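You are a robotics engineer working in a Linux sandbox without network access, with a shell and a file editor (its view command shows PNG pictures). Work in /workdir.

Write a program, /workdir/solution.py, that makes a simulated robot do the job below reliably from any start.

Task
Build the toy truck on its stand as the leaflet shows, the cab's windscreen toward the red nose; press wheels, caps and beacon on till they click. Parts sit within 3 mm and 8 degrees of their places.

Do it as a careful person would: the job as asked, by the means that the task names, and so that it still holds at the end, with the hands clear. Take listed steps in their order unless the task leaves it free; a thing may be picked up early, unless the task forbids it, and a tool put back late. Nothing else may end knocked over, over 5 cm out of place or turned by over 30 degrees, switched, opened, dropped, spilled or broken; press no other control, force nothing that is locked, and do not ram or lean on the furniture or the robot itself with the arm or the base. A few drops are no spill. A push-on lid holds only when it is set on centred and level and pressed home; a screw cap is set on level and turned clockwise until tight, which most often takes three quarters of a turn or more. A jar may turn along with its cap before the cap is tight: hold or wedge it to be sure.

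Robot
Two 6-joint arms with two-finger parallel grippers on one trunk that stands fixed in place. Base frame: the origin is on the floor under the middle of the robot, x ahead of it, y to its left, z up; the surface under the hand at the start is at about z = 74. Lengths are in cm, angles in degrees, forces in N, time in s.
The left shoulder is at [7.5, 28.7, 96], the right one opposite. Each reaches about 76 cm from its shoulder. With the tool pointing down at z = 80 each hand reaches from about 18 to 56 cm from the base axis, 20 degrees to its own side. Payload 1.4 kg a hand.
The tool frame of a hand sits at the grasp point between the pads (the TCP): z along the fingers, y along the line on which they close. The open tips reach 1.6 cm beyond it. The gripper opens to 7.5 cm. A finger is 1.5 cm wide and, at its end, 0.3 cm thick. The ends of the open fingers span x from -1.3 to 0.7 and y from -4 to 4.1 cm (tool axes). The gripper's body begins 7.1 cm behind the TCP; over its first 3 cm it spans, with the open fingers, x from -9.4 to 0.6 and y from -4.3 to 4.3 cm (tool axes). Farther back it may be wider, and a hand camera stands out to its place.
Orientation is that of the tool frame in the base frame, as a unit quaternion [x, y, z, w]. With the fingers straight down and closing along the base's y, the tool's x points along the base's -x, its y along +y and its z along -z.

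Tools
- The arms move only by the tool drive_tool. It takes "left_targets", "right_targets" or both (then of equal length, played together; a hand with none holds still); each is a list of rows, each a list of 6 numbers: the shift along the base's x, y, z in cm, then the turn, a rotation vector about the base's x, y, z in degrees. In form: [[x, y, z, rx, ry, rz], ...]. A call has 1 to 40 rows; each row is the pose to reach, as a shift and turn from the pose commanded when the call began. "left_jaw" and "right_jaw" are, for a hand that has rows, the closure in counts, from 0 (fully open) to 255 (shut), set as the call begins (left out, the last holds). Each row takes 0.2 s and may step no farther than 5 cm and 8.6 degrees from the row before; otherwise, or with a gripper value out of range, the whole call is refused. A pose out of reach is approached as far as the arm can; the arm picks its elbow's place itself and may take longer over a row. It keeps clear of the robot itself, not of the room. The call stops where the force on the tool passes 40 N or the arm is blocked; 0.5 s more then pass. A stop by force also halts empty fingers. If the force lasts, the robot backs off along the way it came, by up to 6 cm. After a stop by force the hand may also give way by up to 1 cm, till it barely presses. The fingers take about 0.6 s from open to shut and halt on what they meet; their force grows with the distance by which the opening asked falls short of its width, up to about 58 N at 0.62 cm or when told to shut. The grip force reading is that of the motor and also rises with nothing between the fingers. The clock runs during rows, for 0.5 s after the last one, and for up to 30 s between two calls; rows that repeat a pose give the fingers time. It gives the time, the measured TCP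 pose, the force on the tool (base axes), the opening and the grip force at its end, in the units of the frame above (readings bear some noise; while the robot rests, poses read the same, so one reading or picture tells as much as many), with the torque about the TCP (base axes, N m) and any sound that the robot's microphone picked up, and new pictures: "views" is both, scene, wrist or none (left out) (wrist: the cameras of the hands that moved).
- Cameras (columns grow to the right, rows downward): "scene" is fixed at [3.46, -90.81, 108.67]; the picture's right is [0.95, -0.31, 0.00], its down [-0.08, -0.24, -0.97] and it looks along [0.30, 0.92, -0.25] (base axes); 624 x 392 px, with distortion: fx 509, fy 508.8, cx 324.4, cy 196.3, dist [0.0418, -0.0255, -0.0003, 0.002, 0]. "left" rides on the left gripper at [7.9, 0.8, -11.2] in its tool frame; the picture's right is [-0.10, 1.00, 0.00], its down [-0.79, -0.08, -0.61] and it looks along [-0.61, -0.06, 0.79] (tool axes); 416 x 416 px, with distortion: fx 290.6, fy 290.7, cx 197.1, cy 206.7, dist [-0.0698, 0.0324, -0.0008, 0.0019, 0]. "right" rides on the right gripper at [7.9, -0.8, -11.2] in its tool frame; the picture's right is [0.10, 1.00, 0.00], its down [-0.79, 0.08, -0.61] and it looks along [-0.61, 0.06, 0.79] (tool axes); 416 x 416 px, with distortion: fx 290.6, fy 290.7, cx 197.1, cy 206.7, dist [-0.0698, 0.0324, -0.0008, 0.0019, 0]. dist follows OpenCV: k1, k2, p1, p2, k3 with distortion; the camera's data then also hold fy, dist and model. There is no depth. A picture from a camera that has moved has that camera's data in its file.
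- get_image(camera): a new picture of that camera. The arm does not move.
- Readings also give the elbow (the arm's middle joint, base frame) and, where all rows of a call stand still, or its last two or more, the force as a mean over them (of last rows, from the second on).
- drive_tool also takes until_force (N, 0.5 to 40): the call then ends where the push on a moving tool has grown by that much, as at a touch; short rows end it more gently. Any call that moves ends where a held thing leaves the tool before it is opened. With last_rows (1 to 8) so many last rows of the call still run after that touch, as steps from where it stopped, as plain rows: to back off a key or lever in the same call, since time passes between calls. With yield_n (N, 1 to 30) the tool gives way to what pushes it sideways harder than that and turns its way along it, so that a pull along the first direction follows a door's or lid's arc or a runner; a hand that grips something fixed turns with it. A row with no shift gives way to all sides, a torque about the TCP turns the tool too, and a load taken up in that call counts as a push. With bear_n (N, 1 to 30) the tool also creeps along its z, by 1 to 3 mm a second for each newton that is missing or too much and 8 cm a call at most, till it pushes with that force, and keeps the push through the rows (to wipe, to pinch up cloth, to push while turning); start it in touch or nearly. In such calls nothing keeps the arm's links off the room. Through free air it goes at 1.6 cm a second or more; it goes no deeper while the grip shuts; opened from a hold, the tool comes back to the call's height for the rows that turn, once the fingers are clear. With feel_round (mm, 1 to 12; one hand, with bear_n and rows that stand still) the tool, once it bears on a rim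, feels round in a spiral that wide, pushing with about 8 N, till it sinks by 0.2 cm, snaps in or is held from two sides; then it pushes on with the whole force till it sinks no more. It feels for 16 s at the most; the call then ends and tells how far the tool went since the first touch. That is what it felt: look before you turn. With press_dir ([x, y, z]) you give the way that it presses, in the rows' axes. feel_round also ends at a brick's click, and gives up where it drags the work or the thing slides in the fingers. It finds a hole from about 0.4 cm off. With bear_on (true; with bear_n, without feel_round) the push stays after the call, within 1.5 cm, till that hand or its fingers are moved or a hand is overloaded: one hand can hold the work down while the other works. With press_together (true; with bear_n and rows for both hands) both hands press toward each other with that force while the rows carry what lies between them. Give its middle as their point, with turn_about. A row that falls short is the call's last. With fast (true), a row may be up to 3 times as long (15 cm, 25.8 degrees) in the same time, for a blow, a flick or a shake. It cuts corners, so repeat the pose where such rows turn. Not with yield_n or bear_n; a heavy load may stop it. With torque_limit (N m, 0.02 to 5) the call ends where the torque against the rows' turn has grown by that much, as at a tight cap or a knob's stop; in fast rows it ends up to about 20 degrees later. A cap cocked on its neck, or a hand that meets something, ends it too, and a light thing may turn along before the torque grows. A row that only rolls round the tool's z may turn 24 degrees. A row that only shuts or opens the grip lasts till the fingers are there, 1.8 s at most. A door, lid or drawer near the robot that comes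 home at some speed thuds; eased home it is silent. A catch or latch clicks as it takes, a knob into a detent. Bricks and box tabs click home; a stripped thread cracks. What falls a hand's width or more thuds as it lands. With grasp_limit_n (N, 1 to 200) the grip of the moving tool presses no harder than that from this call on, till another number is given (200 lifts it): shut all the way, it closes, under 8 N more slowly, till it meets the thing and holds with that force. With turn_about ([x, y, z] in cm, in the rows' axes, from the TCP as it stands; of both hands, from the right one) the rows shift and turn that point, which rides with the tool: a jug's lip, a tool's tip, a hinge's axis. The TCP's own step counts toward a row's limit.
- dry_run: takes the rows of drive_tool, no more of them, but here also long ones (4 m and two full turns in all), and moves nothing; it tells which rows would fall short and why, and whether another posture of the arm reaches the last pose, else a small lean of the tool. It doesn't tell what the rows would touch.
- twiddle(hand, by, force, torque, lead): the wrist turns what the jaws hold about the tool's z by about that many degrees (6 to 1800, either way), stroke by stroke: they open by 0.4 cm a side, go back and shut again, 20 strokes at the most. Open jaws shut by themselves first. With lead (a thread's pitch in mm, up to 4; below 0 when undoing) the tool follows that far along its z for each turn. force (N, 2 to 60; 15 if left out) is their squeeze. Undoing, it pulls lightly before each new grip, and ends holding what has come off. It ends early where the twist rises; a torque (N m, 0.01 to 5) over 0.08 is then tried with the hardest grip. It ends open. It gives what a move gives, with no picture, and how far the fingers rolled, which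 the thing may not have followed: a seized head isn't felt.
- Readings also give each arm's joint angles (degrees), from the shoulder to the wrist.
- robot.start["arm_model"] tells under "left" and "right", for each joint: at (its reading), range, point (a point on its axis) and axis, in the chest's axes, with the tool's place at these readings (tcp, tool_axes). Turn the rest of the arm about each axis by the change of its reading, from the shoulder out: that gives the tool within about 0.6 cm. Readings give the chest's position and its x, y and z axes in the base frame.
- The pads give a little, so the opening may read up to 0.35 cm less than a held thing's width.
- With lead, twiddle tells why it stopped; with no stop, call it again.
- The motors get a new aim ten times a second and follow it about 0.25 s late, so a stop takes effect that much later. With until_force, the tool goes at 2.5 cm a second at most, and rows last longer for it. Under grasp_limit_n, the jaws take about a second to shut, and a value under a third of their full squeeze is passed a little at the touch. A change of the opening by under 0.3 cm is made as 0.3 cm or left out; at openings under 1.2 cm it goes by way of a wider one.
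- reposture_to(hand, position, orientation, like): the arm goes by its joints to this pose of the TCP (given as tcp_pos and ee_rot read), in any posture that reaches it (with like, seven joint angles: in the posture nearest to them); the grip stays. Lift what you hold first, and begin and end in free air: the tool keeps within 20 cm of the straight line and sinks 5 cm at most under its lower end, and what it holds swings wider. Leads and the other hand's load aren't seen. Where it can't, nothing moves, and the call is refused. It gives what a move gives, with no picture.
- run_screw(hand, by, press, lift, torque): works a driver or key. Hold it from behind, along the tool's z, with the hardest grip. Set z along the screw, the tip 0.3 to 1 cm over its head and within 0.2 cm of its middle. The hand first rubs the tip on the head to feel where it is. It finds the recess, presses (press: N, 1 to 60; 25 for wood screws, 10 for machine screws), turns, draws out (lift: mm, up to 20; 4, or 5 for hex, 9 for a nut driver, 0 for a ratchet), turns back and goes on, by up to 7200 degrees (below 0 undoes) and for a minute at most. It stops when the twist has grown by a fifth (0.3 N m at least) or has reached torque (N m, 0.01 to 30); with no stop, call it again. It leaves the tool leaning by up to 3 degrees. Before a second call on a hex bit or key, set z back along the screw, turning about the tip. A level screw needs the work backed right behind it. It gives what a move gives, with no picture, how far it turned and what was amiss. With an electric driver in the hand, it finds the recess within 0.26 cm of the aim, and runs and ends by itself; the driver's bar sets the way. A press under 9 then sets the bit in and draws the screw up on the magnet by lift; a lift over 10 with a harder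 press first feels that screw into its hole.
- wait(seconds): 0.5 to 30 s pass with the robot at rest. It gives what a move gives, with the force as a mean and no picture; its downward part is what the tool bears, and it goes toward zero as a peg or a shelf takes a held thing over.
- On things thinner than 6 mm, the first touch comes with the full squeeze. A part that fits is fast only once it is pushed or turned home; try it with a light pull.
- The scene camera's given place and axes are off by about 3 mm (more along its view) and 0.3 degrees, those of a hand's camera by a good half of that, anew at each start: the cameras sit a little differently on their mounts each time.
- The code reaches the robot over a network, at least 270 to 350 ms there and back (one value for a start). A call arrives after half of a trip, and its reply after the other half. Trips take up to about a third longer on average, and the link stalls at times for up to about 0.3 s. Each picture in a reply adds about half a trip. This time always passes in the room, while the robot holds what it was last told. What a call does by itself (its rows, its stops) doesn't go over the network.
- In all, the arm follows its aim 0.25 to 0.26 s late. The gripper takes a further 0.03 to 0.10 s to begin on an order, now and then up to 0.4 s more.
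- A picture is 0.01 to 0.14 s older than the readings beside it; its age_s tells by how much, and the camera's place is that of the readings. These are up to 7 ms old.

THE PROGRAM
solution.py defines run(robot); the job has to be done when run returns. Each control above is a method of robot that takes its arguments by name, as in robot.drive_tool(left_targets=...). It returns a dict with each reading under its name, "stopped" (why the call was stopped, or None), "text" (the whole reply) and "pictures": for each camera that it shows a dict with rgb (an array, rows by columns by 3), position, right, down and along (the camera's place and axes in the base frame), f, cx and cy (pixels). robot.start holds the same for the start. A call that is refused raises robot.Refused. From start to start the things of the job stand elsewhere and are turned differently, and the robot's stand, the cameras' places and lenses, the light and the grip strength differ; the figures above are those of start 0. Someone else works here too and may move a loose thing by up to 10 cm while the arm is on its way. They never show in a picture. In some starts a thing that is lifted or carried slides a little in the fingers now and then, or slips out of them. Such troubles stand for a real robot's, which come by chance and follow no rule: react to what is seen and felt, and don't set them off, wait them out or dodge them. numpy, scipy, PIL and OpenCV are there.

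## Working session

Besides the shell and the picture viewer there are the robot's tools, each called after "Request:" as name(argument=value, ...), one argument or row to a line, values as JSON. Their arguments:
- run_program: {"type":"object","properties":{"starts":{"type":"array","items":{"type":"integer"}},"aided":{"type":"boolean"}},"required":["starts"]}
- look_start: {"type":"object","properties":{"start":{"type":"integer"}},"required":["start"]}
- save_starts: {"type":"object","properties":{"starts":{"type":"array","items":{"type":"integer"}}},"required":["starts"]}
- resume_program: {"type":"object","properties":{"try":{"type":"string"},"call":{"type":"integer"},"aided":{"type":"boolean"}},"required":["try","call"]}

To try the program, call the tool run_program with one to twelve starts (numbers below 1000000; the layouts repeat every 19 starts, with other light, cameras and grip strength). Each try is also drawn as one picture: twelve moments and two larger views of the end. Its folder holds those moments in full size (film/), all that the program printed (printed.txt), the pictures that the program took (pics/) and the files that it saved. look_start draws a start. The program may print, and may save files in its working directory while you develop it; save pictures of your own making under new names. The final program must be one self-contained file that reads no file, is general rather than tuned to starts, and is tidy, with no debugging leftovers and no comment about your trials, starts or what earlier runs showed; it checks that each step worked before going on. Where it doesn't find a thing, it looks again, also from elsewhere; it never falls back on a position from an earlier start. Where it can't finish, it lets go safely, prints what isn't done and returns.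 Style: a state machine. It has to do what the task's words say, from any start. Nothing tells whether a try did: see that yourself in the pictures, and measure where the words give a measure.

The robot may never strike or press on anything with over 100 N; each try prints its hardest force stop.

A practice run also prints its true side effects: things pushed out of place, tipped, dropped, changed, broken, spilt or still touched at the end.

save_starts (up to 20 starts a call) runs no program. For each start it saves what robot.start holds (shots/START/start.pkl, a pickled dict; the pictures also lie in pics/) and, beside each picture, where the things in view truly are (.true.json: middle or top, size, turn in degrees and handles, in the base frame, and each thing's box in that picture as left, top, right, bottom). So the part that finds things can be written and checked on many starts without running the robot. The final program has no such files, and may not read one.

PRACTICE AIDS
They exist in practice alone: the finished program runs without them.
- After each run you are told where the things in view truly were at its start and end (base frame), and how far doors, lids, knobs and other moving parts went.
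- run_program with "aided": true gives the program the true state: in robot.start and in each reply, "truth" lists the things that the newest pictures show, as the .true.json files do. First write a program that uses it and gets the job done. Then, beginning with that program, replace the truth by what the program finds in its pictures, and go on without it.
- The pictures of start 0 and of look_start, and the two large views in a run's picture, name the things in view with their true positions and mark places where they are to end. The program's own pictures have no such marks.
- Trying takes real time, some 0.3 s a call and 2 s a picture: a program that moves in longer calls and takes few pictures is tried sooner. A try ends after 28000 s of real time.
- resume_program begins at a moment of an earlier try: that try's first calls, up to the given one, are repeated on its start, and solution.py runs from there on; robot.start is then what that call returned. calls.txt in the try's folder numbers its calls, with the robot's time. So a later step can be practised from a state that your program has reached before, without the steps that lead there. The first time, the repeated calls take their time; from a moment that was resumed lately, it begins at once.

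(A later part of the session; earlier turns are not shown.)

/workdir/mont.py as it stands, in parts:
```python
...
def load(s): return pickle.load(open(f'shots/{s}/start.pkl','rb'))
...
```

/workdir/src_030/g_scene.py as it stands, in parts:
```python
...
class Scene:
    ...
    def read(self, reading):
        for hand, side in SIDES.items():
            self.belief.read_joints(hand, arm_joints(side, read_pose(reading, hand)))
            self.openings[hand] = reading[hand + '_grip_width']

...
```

View /workdir/v/a.png

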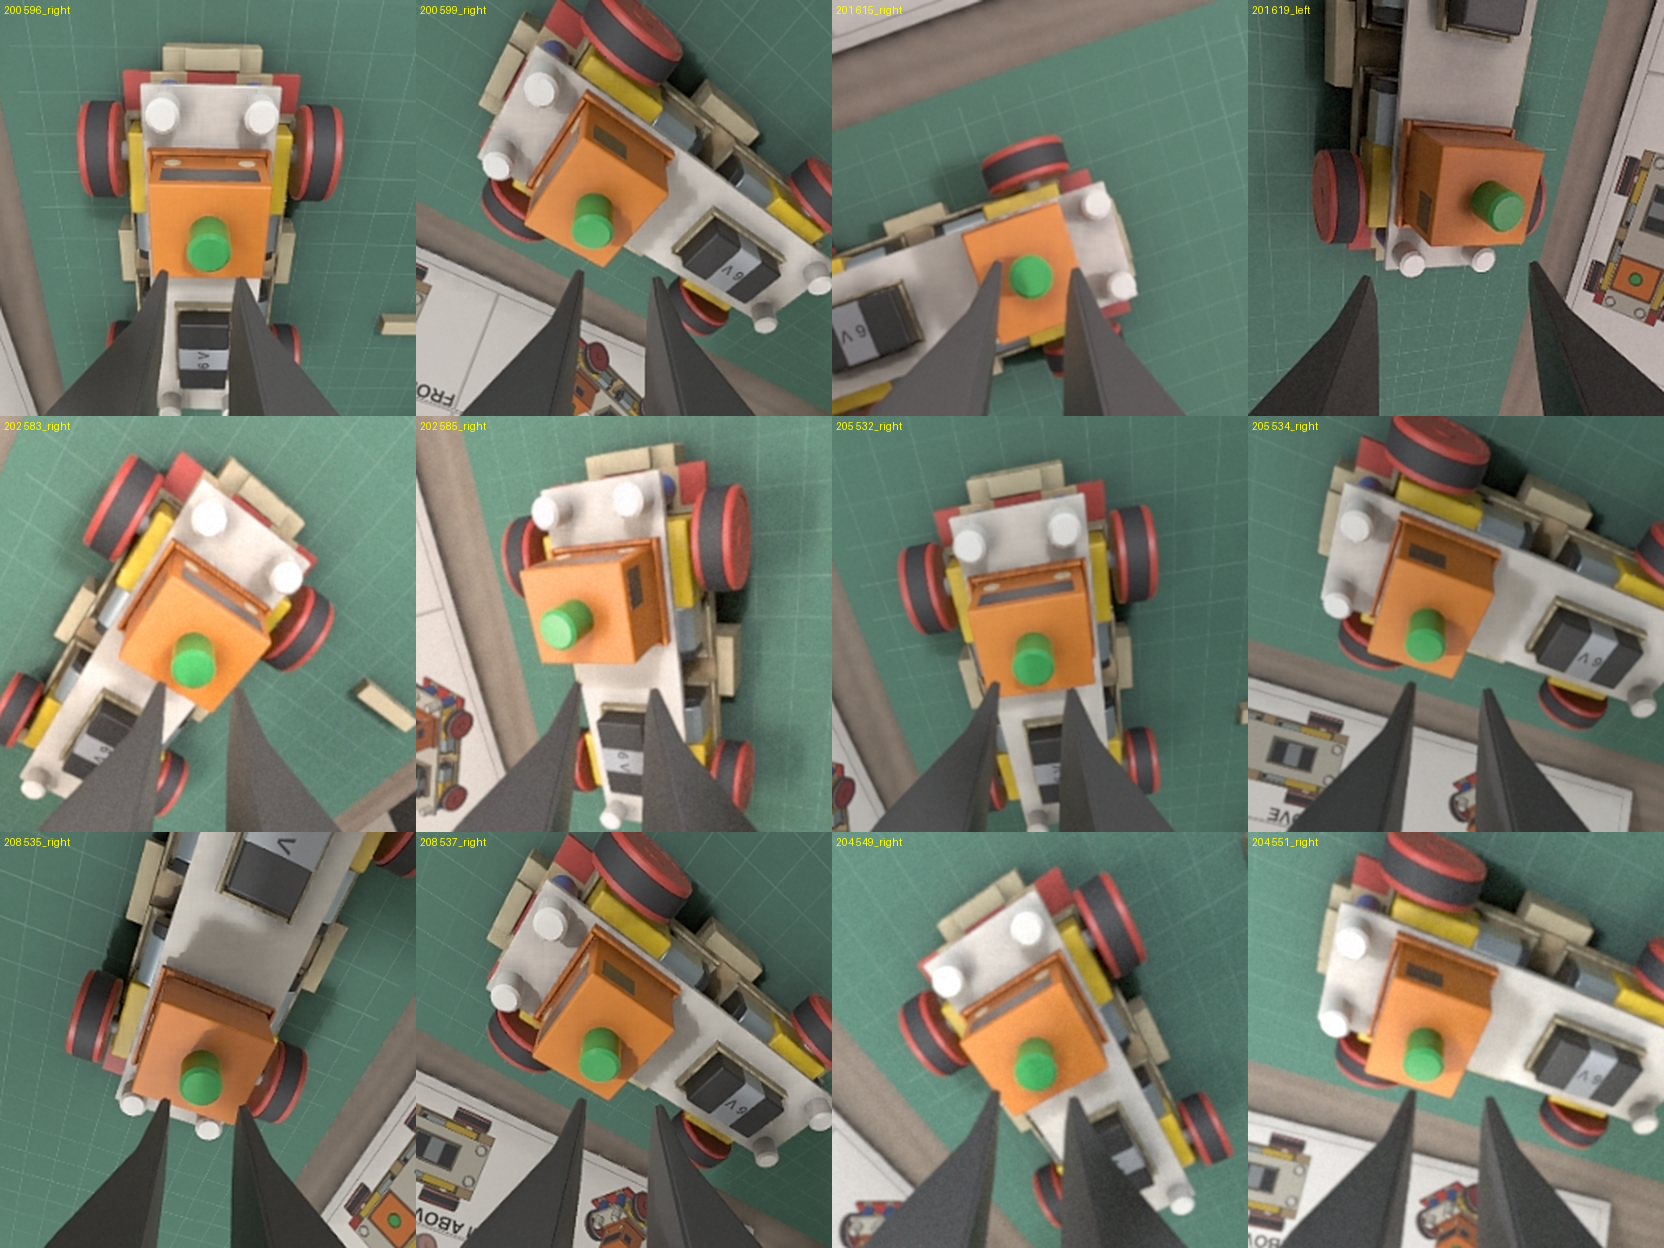

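```bash
cd /workdir; python3 - <<'E'
import glob, json, numpy as np
fs=sorted(glob.glob('runs/029_start200/pics/*.json'))
print(open(fs[10]).read()[:900])
out=[]
for f in fs:
    j=json.load(open(f)); pos=j.get('position') or j.get('camera',{}).get('position')
    out.append('%s(%d,%d,%d)'%(f.split('/')[-1][:5].replace('_',''),*np.round(pos)))
print(' '.join(out))
E
head -5 runs/029_start200/calls.txt; cat nn.sh; sed -n 1,60p rec.py; cat same.py | head -60
```

```text
{"position": [36.03, -23.42, 100.05], "right": [-0.0496, 0.9976, 0.0479], "down": [0.7562, 0.0062, 0.6544], "along": [0.6525, 0.0687, -0.7547], "f": 290.6, "cx": 197.1, "cy": 206.7, "fy": 290.7, "dist": [-0.0698, 0.0324, -0.0008, 0.0019, 0], "model": "radial", "age_s": 0.031}
000l(19,6,112) 000r(22,-16,109) 000s(17,-80,141) 002r(27,-3,108) 004r(33,-11,103) 005r(35,-21,94) 007r(27,-5,92) 008r(42,-16,95) 010r(24,-8,102) 012r(18,-21,100) 013r(36,-23,100) 015r(39,-40,100) 016r(19,-38,100) 018r(20,-53,100) 019r(38,-53,100) 022l(31,-3,102) 024l(36,5,94) 026l(29,-8,95) 028l(45,-4,98) 029l(20,-8,102) 031l(19,5,101) 032l(32,7,99) 034l(40,23,101) 035l(20,21,101) 037l(21,36,101) 038l(39,36,101) 040l(39,26,94) 041l(47,33,84) 043l(47,33,82) 047l(47,33,80) 048l(47,33,83) 051l(41,11,94) 054l(41,11,95) 056l(38,18,94) 060r(45,8,94) 062r(45,8,92) 065r(45,8,91) 066r(45,8,94) 068r(45,-18,95) 069r(45,-18,93) 070r(45,-18,93) 072r(45,-18,92) 073r(45,-18,92) 075r(45,-18,95) 078l(49,29,91) 079l(58,33,88) 081l(58,34,86) 084l(58,34,85) 085l(58,33,88) 086l(47,8,91) 088l(47,8,89) 089l(47,8,89) 090l(47,8,89) 091l(47,8,89) 092l(47,8,88) 094l(47,8,88) 096l(47,8,91) 097l(32,16,92) 098l(32,9,94) 100l(32,9,92) 103l(32,9,91) 104l(32,9,94) 105l(29,18,79) 109l(29,18,80) 112l(39,18,92) 113l(33,9,93) 114l(46,18,91) 116l(46,18,89) 119l(47,18,88)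 120l(47,18,91) 121l(42,6,93) 122l(41,6,91) 124l(42,6,91) 125l(41,6,91) 126l(41,6,91) 127l(41,6,91) 128l(41,6,90) 129l(41,6,90) 131l(42,6,93) 133l(46,19,92) 134l(36,9,84) 135l(36,10,82) 139l(36,9,81) 140l(36,9,84) 141l(37,8,94) 144l(37,8,95) 145l(36,15,94) 148r(28,10,94) 149r(28,11,91) 152r(29,11,90) 153r(29,11,93) 155r(40,-21,94) 156r(40,-21,91) 157r(40,-21,92) 158r(40,-21,92) 159r(40,-21,91) 160r(40,-21,91) 163r(40,-21,94) 165l(27,20,93) 167r(19,-1,81) 169r(19,-1,79) 172r(19,0,77) 173r(19,0,81) 175r(33,7,94) 179r(33,7,96) 180r(25,5,94) 181r(41,3,93) 182r(41,3,90) 185r(41,3,89) 186r(41,3,92) 189r(41,-16,93) 190r(40,-15,90) 191r(41,-15,90) 192r(40,-15,90) 193r(41,-15,90) 194r(40,-15,90) 195r(39,-15,90) 197r(39,-15,95) 198r(46,-23,93) 200r(46,-23,92) 204r(46,-23,95) 206l(31,27,92) 207l(38,33,81) 209l(38,33,79) 212l(38,33,78) 213l(38,33,81) 214l(30,16,95) 217l(30,16,97) 218l(27,23,95) 221r(18,9,92) 222r(18,9,89) 225r(18,9,88) 226r(18,9,91) 227r(40,-3,92) 228r(40,-2,90) 229r(40,-2,90) 230r(40,-2,90) 231r(40,-2,90) 233r(40,-2,90) 234r(39,-2,90) 236r(40,-2,90) 237r(40,-2,90) 238r(39,-2,90) 240r(40,-2,90) 241r(40,-2,90) 242r(40,-2,90) 243r(40,-2,89) 244r(40,-2,90) 245r(39,-2,90) 246r(39,-2,89) 249r(39,-2,90) 250r(40,-2,90) 251r(39,-2,90) 253r(40,-2,89) 255r(20,9,91) 258r(20,9,94) 260l(20,30,93) 262l(20,23,94) 263l(20,23,92) 266l(20,23,91) 267l(20,23,94) 268l(41,26,83) 271l(41,26,85) 272l(33,22,93) 275r(32,3,91) 276r(32,3,88) 279r(31,3,87) 280r(32,3,90) 281r(39,-3,91) 282r(38,-3,89) 283r(38,-3,88) 284r(38,-3,89) 285r(37,-3,89) 286r(37,-3,88) 288r(37,-3,93) 290r(46,-10,94) 291r(47,-10,92) 295r(47,-10,95) 297l(27,23,95) 298l(36,19,91) 300l(36,19,88) 303l(36,18,87) 304l(37,18,90) 306l(27,2,92) 307l(28,1,89) 308l(28,2,89) 309l(28,2,89) 310l(28,2,89) 311l(29,2,90) 312l(30,2,90) 314l(30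,3,95) 315l(40,7,93) 317l(40,6,91) 321l(41,6,95) 322l(40,36,91) 323l(45,43,80) 324l(45,43,78) 327l(45,43,77) 328l(45,43,80) 329l(38,11,93) 333l(38,11,95) 334l(36,22,93) 336r(31,4,90) 337r(31,4,88) 340r(31,4,86) 341r(31,4,90) 342r(25,-15,90) 343r(26,-15,87) 344r(25,-15,88) 345r(25,-15,88) 346r(26,-15,88) 347r(27,-15,88) 350r(27,-15,93) 351r(39,-23,93) 352r(39,-23,91) 356r(39,-23,95) 357r(20,-23,93) 358r(29,-36,92) 359r(29,-36,89) 363r(28,-36,88) 364r(29,-36,91) 365r(39,-23,96) 366r(39,-23,94) 367r(39,-23,94) 368r(39,-23,93) 369r(39,-23,93) 371r(39,-23,96) 372r(37,-27,93) 373r(46,-40,92) 374r(46,-40,90) 377r(46,-40,88) 378r(46,-40,91) 379r(34,-21,96) 380r(34,-21,94) 382r(34,-21,94) 383r(34,-21,93) 384r(34,-21,93) 386r(34,-21,96) 387r(15,-18,92) 388r(14,-19,91) 389r(14,-19,89) 392r(14,-19,88) 393r(14,-19,91) 394r(24,-23,91) 397r(24,-23,92) 398r(21,-22,92) 400l(24,-14,82) 402l(24,-14,79) 405l(24,-14,78) 406l(24,-14,81) 407l(42,3,100) 408l(43,3,98) 409l(43,3,97) 410l(43,3,97) 412l(43,3,100) 414r(22,-29,93) 415r(28,-28,92) 416r(27,-28,90) 419r(27,-28,89) 420r(28,-28,92) 423r(51,-5,97) 424r(51,-5,94) 425r(51,-5,94) 426r(51,-5,94) 427r(51,-5,93) 429r(51,-5,96) 430r(19,-10,93) 431r(28,-16,92) 432r(28,-16,89) 435r(28,-16,88) 436r(29,-16,91) 437r(43,-17,95) 438r(43,-17,93) 439r(43,-17,93) 440r(43,-17,92) 441r(43,-17,91) 443r(43,-17,94) 444r(30,-30,92) 445r(30,-31,92) 447r(30,-31,90) 450r(30,-31,88) 451r(31,-30,92) 452r(33,-15,97) 453r(33,-15,94) 454r(33,-15,94) 455r(33,-15,94) 456r(33,-15,93) 459r(33,-15,96) 460r(19,-17,92) 462r(32,-27,92) 463r(32,-27,90) 466r(32,-27,88) 467r(32,-26,91) 468r(37,-15,97) 469r(37,-16,94) 470r(37,-16,94) 472r(37,-16,93) 473r(37,-16,93) 476r(37,-16,96) 477r(33,-36,91) 478r(37,-36,91) 479r(37,-36,89) 482r(37,-36,88) 483r(37,-36,91) 485r(38,-8,96) 486r(38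,-7,94) 487r(38,-7,94) 488r(38,-7,94) 489r(38,-7,94) 490r(38,-7,94) 491r(38,-7,93) 492r(38,-7,93) 495r(38,-7,96) 496r(41,-12,88) 498r(41,-12,88) 499r(41,-12,87) 500r(54,-26,88) 501r(54,-26,86) 504r(54,-26,84) 505r(54,-26,87) 506r(19,-29,90) 509r(19,-29,91) 510r(26,-14,89) 512r(27,-36,92) 513r(27,-36,89) 516r(27,-36,88) 517r(28,-36,91) 520r(27,-18,91) 523r(27,-17,92) 524r(19,-21,92) 525r(27,-39,90) 527l(29,-11,82) 528l(29,-11,79) 531l(29,-11,78) 532l(29,-12,81) 534l(46,3,99) 535l(46,3,97) 536l(46,3,96) 537l(46,3,96) 540l(46,4,99) 543r(41,-31,93) 544r(39,-43,92) 545r(50,-29,93) 546r(40,-37,93) 547r(40,-36,91) 550r(40,-37,90) 551r(40,-37,92) 552r(43,-12,97) 553r(43,-12,95) 554r(43,-12,94) 555r(43,-12,95) 556r(43,-12,95) 557r(43,-12,95) 558r(43,-12,94) 560r(43,-12,97) 561r(43,-26,94) 562r(46,-24,93) 563r(46,-24,90) 566r(46,-24,89) 567r(46,-24,92) 570r(43,-21,96) 571r(43,-21,94) 572r(43,-21,94) 573r(43,-21,94) 574r(43,-21,94) 575r(43,-21,93) 577r(43,-21,98) 578r(19,-30,92) 579r(20,-31,92) 580r(20,-31,90) 583r(20,-31,89) 584r(20,-31,92) 586r(42,-21,100) 587r(42,-21,97) 588r(42,-21,97) 589r(42,-21,97) 590r(42,-21,97) 591r(42,-21,97) 592r(42,-21,97) 596r(42,-21,100) 598r(35,-9,95) 599r(33,-18,99)
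1 3.8 s drive_tool
2 6.2 s drive_tool
3 9.8 s drive_tool
4 13.7 s drive_tool
5 17.8 s drive_tool
#!/bin/bash
# nn.sh run from to [width]
awk -v a=$2 -v b=$3 '{ if (match($0,/[#@][0-9]+/)) n=substr($0,RSTART+1,RLENGTH-1)+0; if (n>=a && n<=b) print }' runs/$1/notes.txt | grep -vE '^(choose|release|plan|recover|bring|insert|check|pick) @' | grep -vE "${5:-^  #[0-9]+ [lr] }" | sed -E 's/ +/ /g; s/\[ /[/g; s/ \]/]/g' | cut -c1-${4:-170}
import pickle, time, traceback, os, sys, types, re
np.set_printoptions(precision=2,suppress=True,linewidth=220)
cv2.setNumThreads(1)
START=int(re.findall(r'start(\d+)',os.getcwd())[0]) if 'start' in os.getcwd() else -1
class Limit(BaseException): pass
class Rec:
    def __init__(s,robot):
        s.robot=robot; s.start=robot.start; s.Refused=robot.Refused; s.log=[]; s.t0=time.time(); s.inside=0; s.n=0; s.keep('start',{},robot.start)
    def keep(s,n,kw,r):
        r=dict(r); r['pictures']={k:dict(p,rgb=cv2.imencode('.png',p['rgb'],[cv2.IMWRITE_PNG_COMPRESSION,1])[1]) for k,p in r.get('pictures',{}).items() if k!='scene'}
        s.last=r
        with open('log.pkl','ab') as f: pickle.dump((n,kw,r),f)
    def __getattr__(s,name):
        if name.startswith('__'): raise AttributeError(name)
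        def call(**kw):
            if s.n>=s.limit or os.path.exists('/workdir/STOP'): raise Limit('dev limit')
            t=time.time(); r=getattr(s.robot,name)(**kw); s.inside+=time.time()-t; s.n+=1; s.keep(name,kw,r)
            note('  #%d %s stop=%s'%(s.n,name,r.get('stopped'))) if r.get('stopped') else None
            return r
        return call
KINDS={k.name:k for k in [CHASSIS,STAND,MAT,LEAFLET]+LOOSE_KINDS}
class Pk(pickle.Pickler):
    def persistent_id(s,o):
        if isinstance(o,Kind): return ('kind',o.name)
        if isinstance(o,Shape):
            for k in KINDS.values():
                if k.shape is o: return ('shape',k.name)
        if isinstance(o,Rec): return ('robot',0)
        if isinstance(o,(View,Patch,Edges)): return ('none',0)
        if isinstance(o,type) and globals().get(o.__name__) is o and o.__module__==Job.__module__: return ('class',o.__name__)
        if isinstance(o,dict) and 'pictures' in o: return ('dict',{k:v for k,v in o.items() if k!='pictures'})
class Up(pickle.Unpickler):
    def persistent_load(s,p):
        return {'kind':lambda:KINDS[p[1]],'shape':lambda:KINDS[p[1]].shape,'robot':lambda:s.robot,'none':lambda:None,'class':lambda:globals()[p[1]],'dict':lambda:p[1]}[p[0]]()
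def note(*a):
    with open('notes.txt','a') as f: print(*a,file=f)
def checkpoint(job,robot,state):
    os.makedirs('ck',exist_ok=True)
    for l in job.scene.lenses.values(): l.__dict__.setdefault('x',0)
    maps={h:(l.__dict__.pop('maps'),l.__dict__.pop('inside')) for h,l in job.scene.lenses.items()}
    with open('ck/%d.pkl'%robot.n,'wb') as f: Pk(f).dump((job,state))
    for h,l in job.scene.lenses.items(): l.maps,l.inside=maps[h]
    if not os.path.exists('ck/maps.pkl'): pickle.dump(maps,open('ck/maps.pkl','wb'))
Thing.doubted=Thing.astray=False; Job.mishap=False; Job.nudges=0; Scene.missing=None
def restore(folder,n,robot):
    u=Up(open('%s/ck/%d.pkl'%(folder,n),'rb')); u.robot=robot; job,state=u.load(); maps=pickle.load(open(folder+'/ck/maps.pkl','rb'))
    for h,l in job.scene.lenses.items(): l.maps,l.inside=maps[h]
    if robot: robot.n=n; open('first.txt','w').write(str(n))
    return job,state
def brief(v): return ' '.join('%s:%.0f,%.0f/%d/%.0f%s'%(str(k)[:3],100*x.quality,100*x.match,x.support,x.surprise,'' if x.taken else '!') for k,x in v.fits.items() if x.expected>8 and k.kind not in (MAT,LEAFLET))
ROBOT=[None]
_observe=Scene.observe
def _obs(self,hand,picture,*a):
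    v=_observe(self,hand,picture,*a); n=ROBOT[0].n; note("  #%d %s %s%s"%(n,hand[0],"" if v.anchored else "NOGRID ",brief(v)))
    with open('seen.pkl','ab') as f: pickle.dump((n,hand,v.camera,self.lenses[hand].casts[-15:],self.frame(hand),self.openings[hand],[(t.kind.name,self.frame(t),t in v.fits and v.fits[t].taken) for t in self.things]),f)
    return v
Scene.observe=_obs
def extra(r): return ' | '.join(l for l in r['text'].split('\n') if not re.match(r'(left|right|chest|clock|head|stops so|taken)',l) or 'out of reach' in l)[:200]
NAMES={'drive motor':'motor','bottle cap wheel':'wheel','spacer':'spacer','post cap':'cap','truck cab':'cab','battery pack':'battery','truck deck':'deck','beacon':'beacon'}
def true_err(job,t):
import sys,pickle,numpy as np,cv2,time
import solution as S
def records(p):
    f=open(p,'rb'); out=[]
    while True:
        try: out.append(pickle.load(f))
        except EOFError: return out
def dec(r): return dict(r,pictures={k:dict(p,rgb=cv2.imdecode(p['rgb'],1)) for k,p in r['pictures'].items()})
class Bot:
    class Refused(Exception): pass
    def __init__(s,log): s.log=log; s.n=0; s.start=dec(log[0][2]); s.worst=0
    def call(s,name,kw):
        s.n+=1; nm,k,r=s.log[s.n]
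        ok=nm==name and set(k)==set(kw) and all(np.shape(k[a])==np.shape(kw[a]) for a in k)
        d=max([np.abs(np.array(k[a])-np.array(kw[a])).max() for a in k if 'targets' in a]+[0]) if ok else 99
        s.worst=max(s.worst,d)
        if d>0.3: print('DIFF at',s.n,d); sys.exit()
        return dec(r)
    def drive_tool(s,**kw): return s.call('drive_tool',kw)
    def get_image(s,**kw): return s.call('get_image',kw)
for run in sys.argv[1:]:
    b=Bot(records('runs/%s/log.pkl'%run)); t=time.time(); S.run(b); print(run,b.n,len(b.log)-1,'worst',b.worst,'%.0fs'%(time.time()-t),flush=True)
```

```bash
cd /workdir; cat e2.py; sed -n 60,140p rec.py | cut -c1-260; cat build.py; md5sum solution.py solution_030.py runs/029_start200/solution.py; ls STOP 2>/dev/null; df -h /workdir | tail -1
```

```text
def run(robot):
    if robot.start['clock']>5: start_job(robot,resume=('025_start43',673,'choose'),limit=730)
    else: start_job(robot,limit=950)
def true_err(job,t):
    tr=ROBOT[0].last.get('truth') or []; tr=tr.get('things',[]) if isinstance(tr,dict) else tr
    c=apply(job.scene.frame(t),t.shape.middle); d=[np.array(x['centre'])-c for x in tr if NAMES.get(x['name'])==t.kind.name]
    return min(d,key=np.linalg.norm) if d else None
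def offs(job):
    if not job.thing or not job.seat or job.spin is None or job.thing not in job.scene.things: return ''
    seat=job.seat; F=job.scene.frame(job.thing); S=seat.pose()@job.spin; B=job.scene.frame(seat.base.thing)[:3,:3]
    tw=twist_between(S,F); r=job.hand.reading; h=job.hand.name
    ang=angle_between(F[:3,2],S[:3,2])/DEG if job.thing.kind.spun else B.T@tw[3:]/DEG
    return '#%d off %s ang %s F %s w %.2f %s'%(ROBOT[0].n,B.T@tw[:3],np.round(ang,1),(B.T@np.array(r[h+'_ft_force'])).round(0),r[h+'_grip_width'],extra(r))
STATES='nudge survey choose look_over search study plan pick put_down bring insert release check squeeze press recover inspect finish'.split()
def wrap(name):
    f=getattr(Job,name)
    def g(self):
        if name not in ('choose','plan','release'): checkpoint(self,ROBOT[0],name)
        note('%s @%d %s %s'%(name,ROBOT[0].n,self.thing,self.hand))
        if name=='release': note('  I in',offs(self))
        try: r=f(self)
        except Setback as e: note('  SETBACK @%d %s: %s'%(ROBOT[0].n,name,e)); raise
        except Exception as e: note('  SETBACK CRASH @%d %s: %s'%(ROBOT[0].n,name,traceback.format_exc())); print('CRASH',traceback.format_exc()[-300:]); raise
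        if name=='plan' and self.move and r==self.pick:
            m=self.move; note('  move',self.thing,m.hand,'w',m.width,'cost %.1f'%m.cost,'z',(m.source@m.grasp)[:3,2],(m.target@m.grasp)[:3,2],'from',m.source[:3,3].round(1),'to',m.target[:3,3].round(1),'seat' if m.seat else 'rest')
        if name=='survey' and getattr(ROBOT[0],'survey_only',0): report(self); return None
        if name=='check': note('  I sits',self.thing,offs(self))
        return r
    g.__name__=name; setattr(Job,name,g)
def after(cls,name,fn):
    f=getattr(cls,name)
    def g(self,*a,**k):
        r=f(self,*a,**k)
        try: fn(self,r,*a)
        except Exception as e: note('  LOGERR',name,e)
        return r
    setattr(cls,name,g)
JOB=[None]
def report(job):
    checkpoint(job,ROBOT[0],'choose')
    print('count',' '.join('%s%d'%(k.name[:3],len(job.scene.of_kind(k))) for k in LOOSE_KINDS if len(job.scene.of_kind(k))!=k.count),'leaflet',bool(job.scene.leaflet))
after(Job,'line_up',lambda s,r,o:note('  I mouth',s.thing,offs(s)))
after(Hand,'advance',lambda s,r,*a:note('  I   adv',offs(JOB[0])) if s.load and JOB[0].seat and JOB[0].spin is not None else None)
after(Hand,'push',lambda s,r,*a:note('  I push #%d'%ROBOT[0].n,r,a[2],s.tool[:3,3]-a[0][:3,3],extra(s.reading)))
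after(Hand,'shut',lambda s,r,*a:note('  I jaws #%d'%ROBOT[0].n,s.opening,s.reading[s.name+'_finger_force'],extra(s.reading)))
after(Job,'verdict',lambda s,r,seat:note('  I verdict #%d'%ROBOT[0].n,seat.kind,r,s.scene.filling(s.hand.view,seat.thing,seat.pose())))
after(Scene,'relocate',lambda s,r,v,t,*d:r and note('  relocate #%d'%ROBOT[0].n,t,brief(v)))
def start_job(robot,resume=None,limit=1500,prepare=None,survey_only=0):
    r=Rec(robot); r.survey_only=survey_only; ROBOT[0]=r; r.limit=limit
    for s in STATES: wrap(s)
    try:
        if resume: job,state=restore('/workdir/runs/'+resume[0],resume[1],r); state=resume[2] if len(resume)>2 else state
        else: job,state=Job(r),'find_chassis'
        JOB[0]=job
        if prepare: prepare(job)
        job.run(getattr(job,state))
    except (Exception,Limit): print(traceback.format_exc()[-400:]); note(traceback.format_exc())
    print('calls',r.n,'real %.0f cpu %.0f'%(time.time()-r.t0,time.process_time()))
import glob,sys
src=''.join(open(f).read() for f in sorted(glob.glob('/workdir/src/*.py')))
for extra in sys.argv[1:]: src+='\n\n'+open(extra).read()
open('/workdir/solution.py','w').write(src); compile(src,'solution.py','exec'); print(len(src.splitlines()),'lines')
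94f3f36313c030d4cc6cc862da2009f0  solution.py
94f3f36313c030d4cc6cc862da2009f0  solution_030.py
94f3f36313c030d4cc6cc862da2009f0  runs/029_start200/solution.py
/dev/vda        252G   25G   57G  31% /
```

```bash
cd /workdir; python3 build.py rec.py e2.py
```

```text
3369 lines
```

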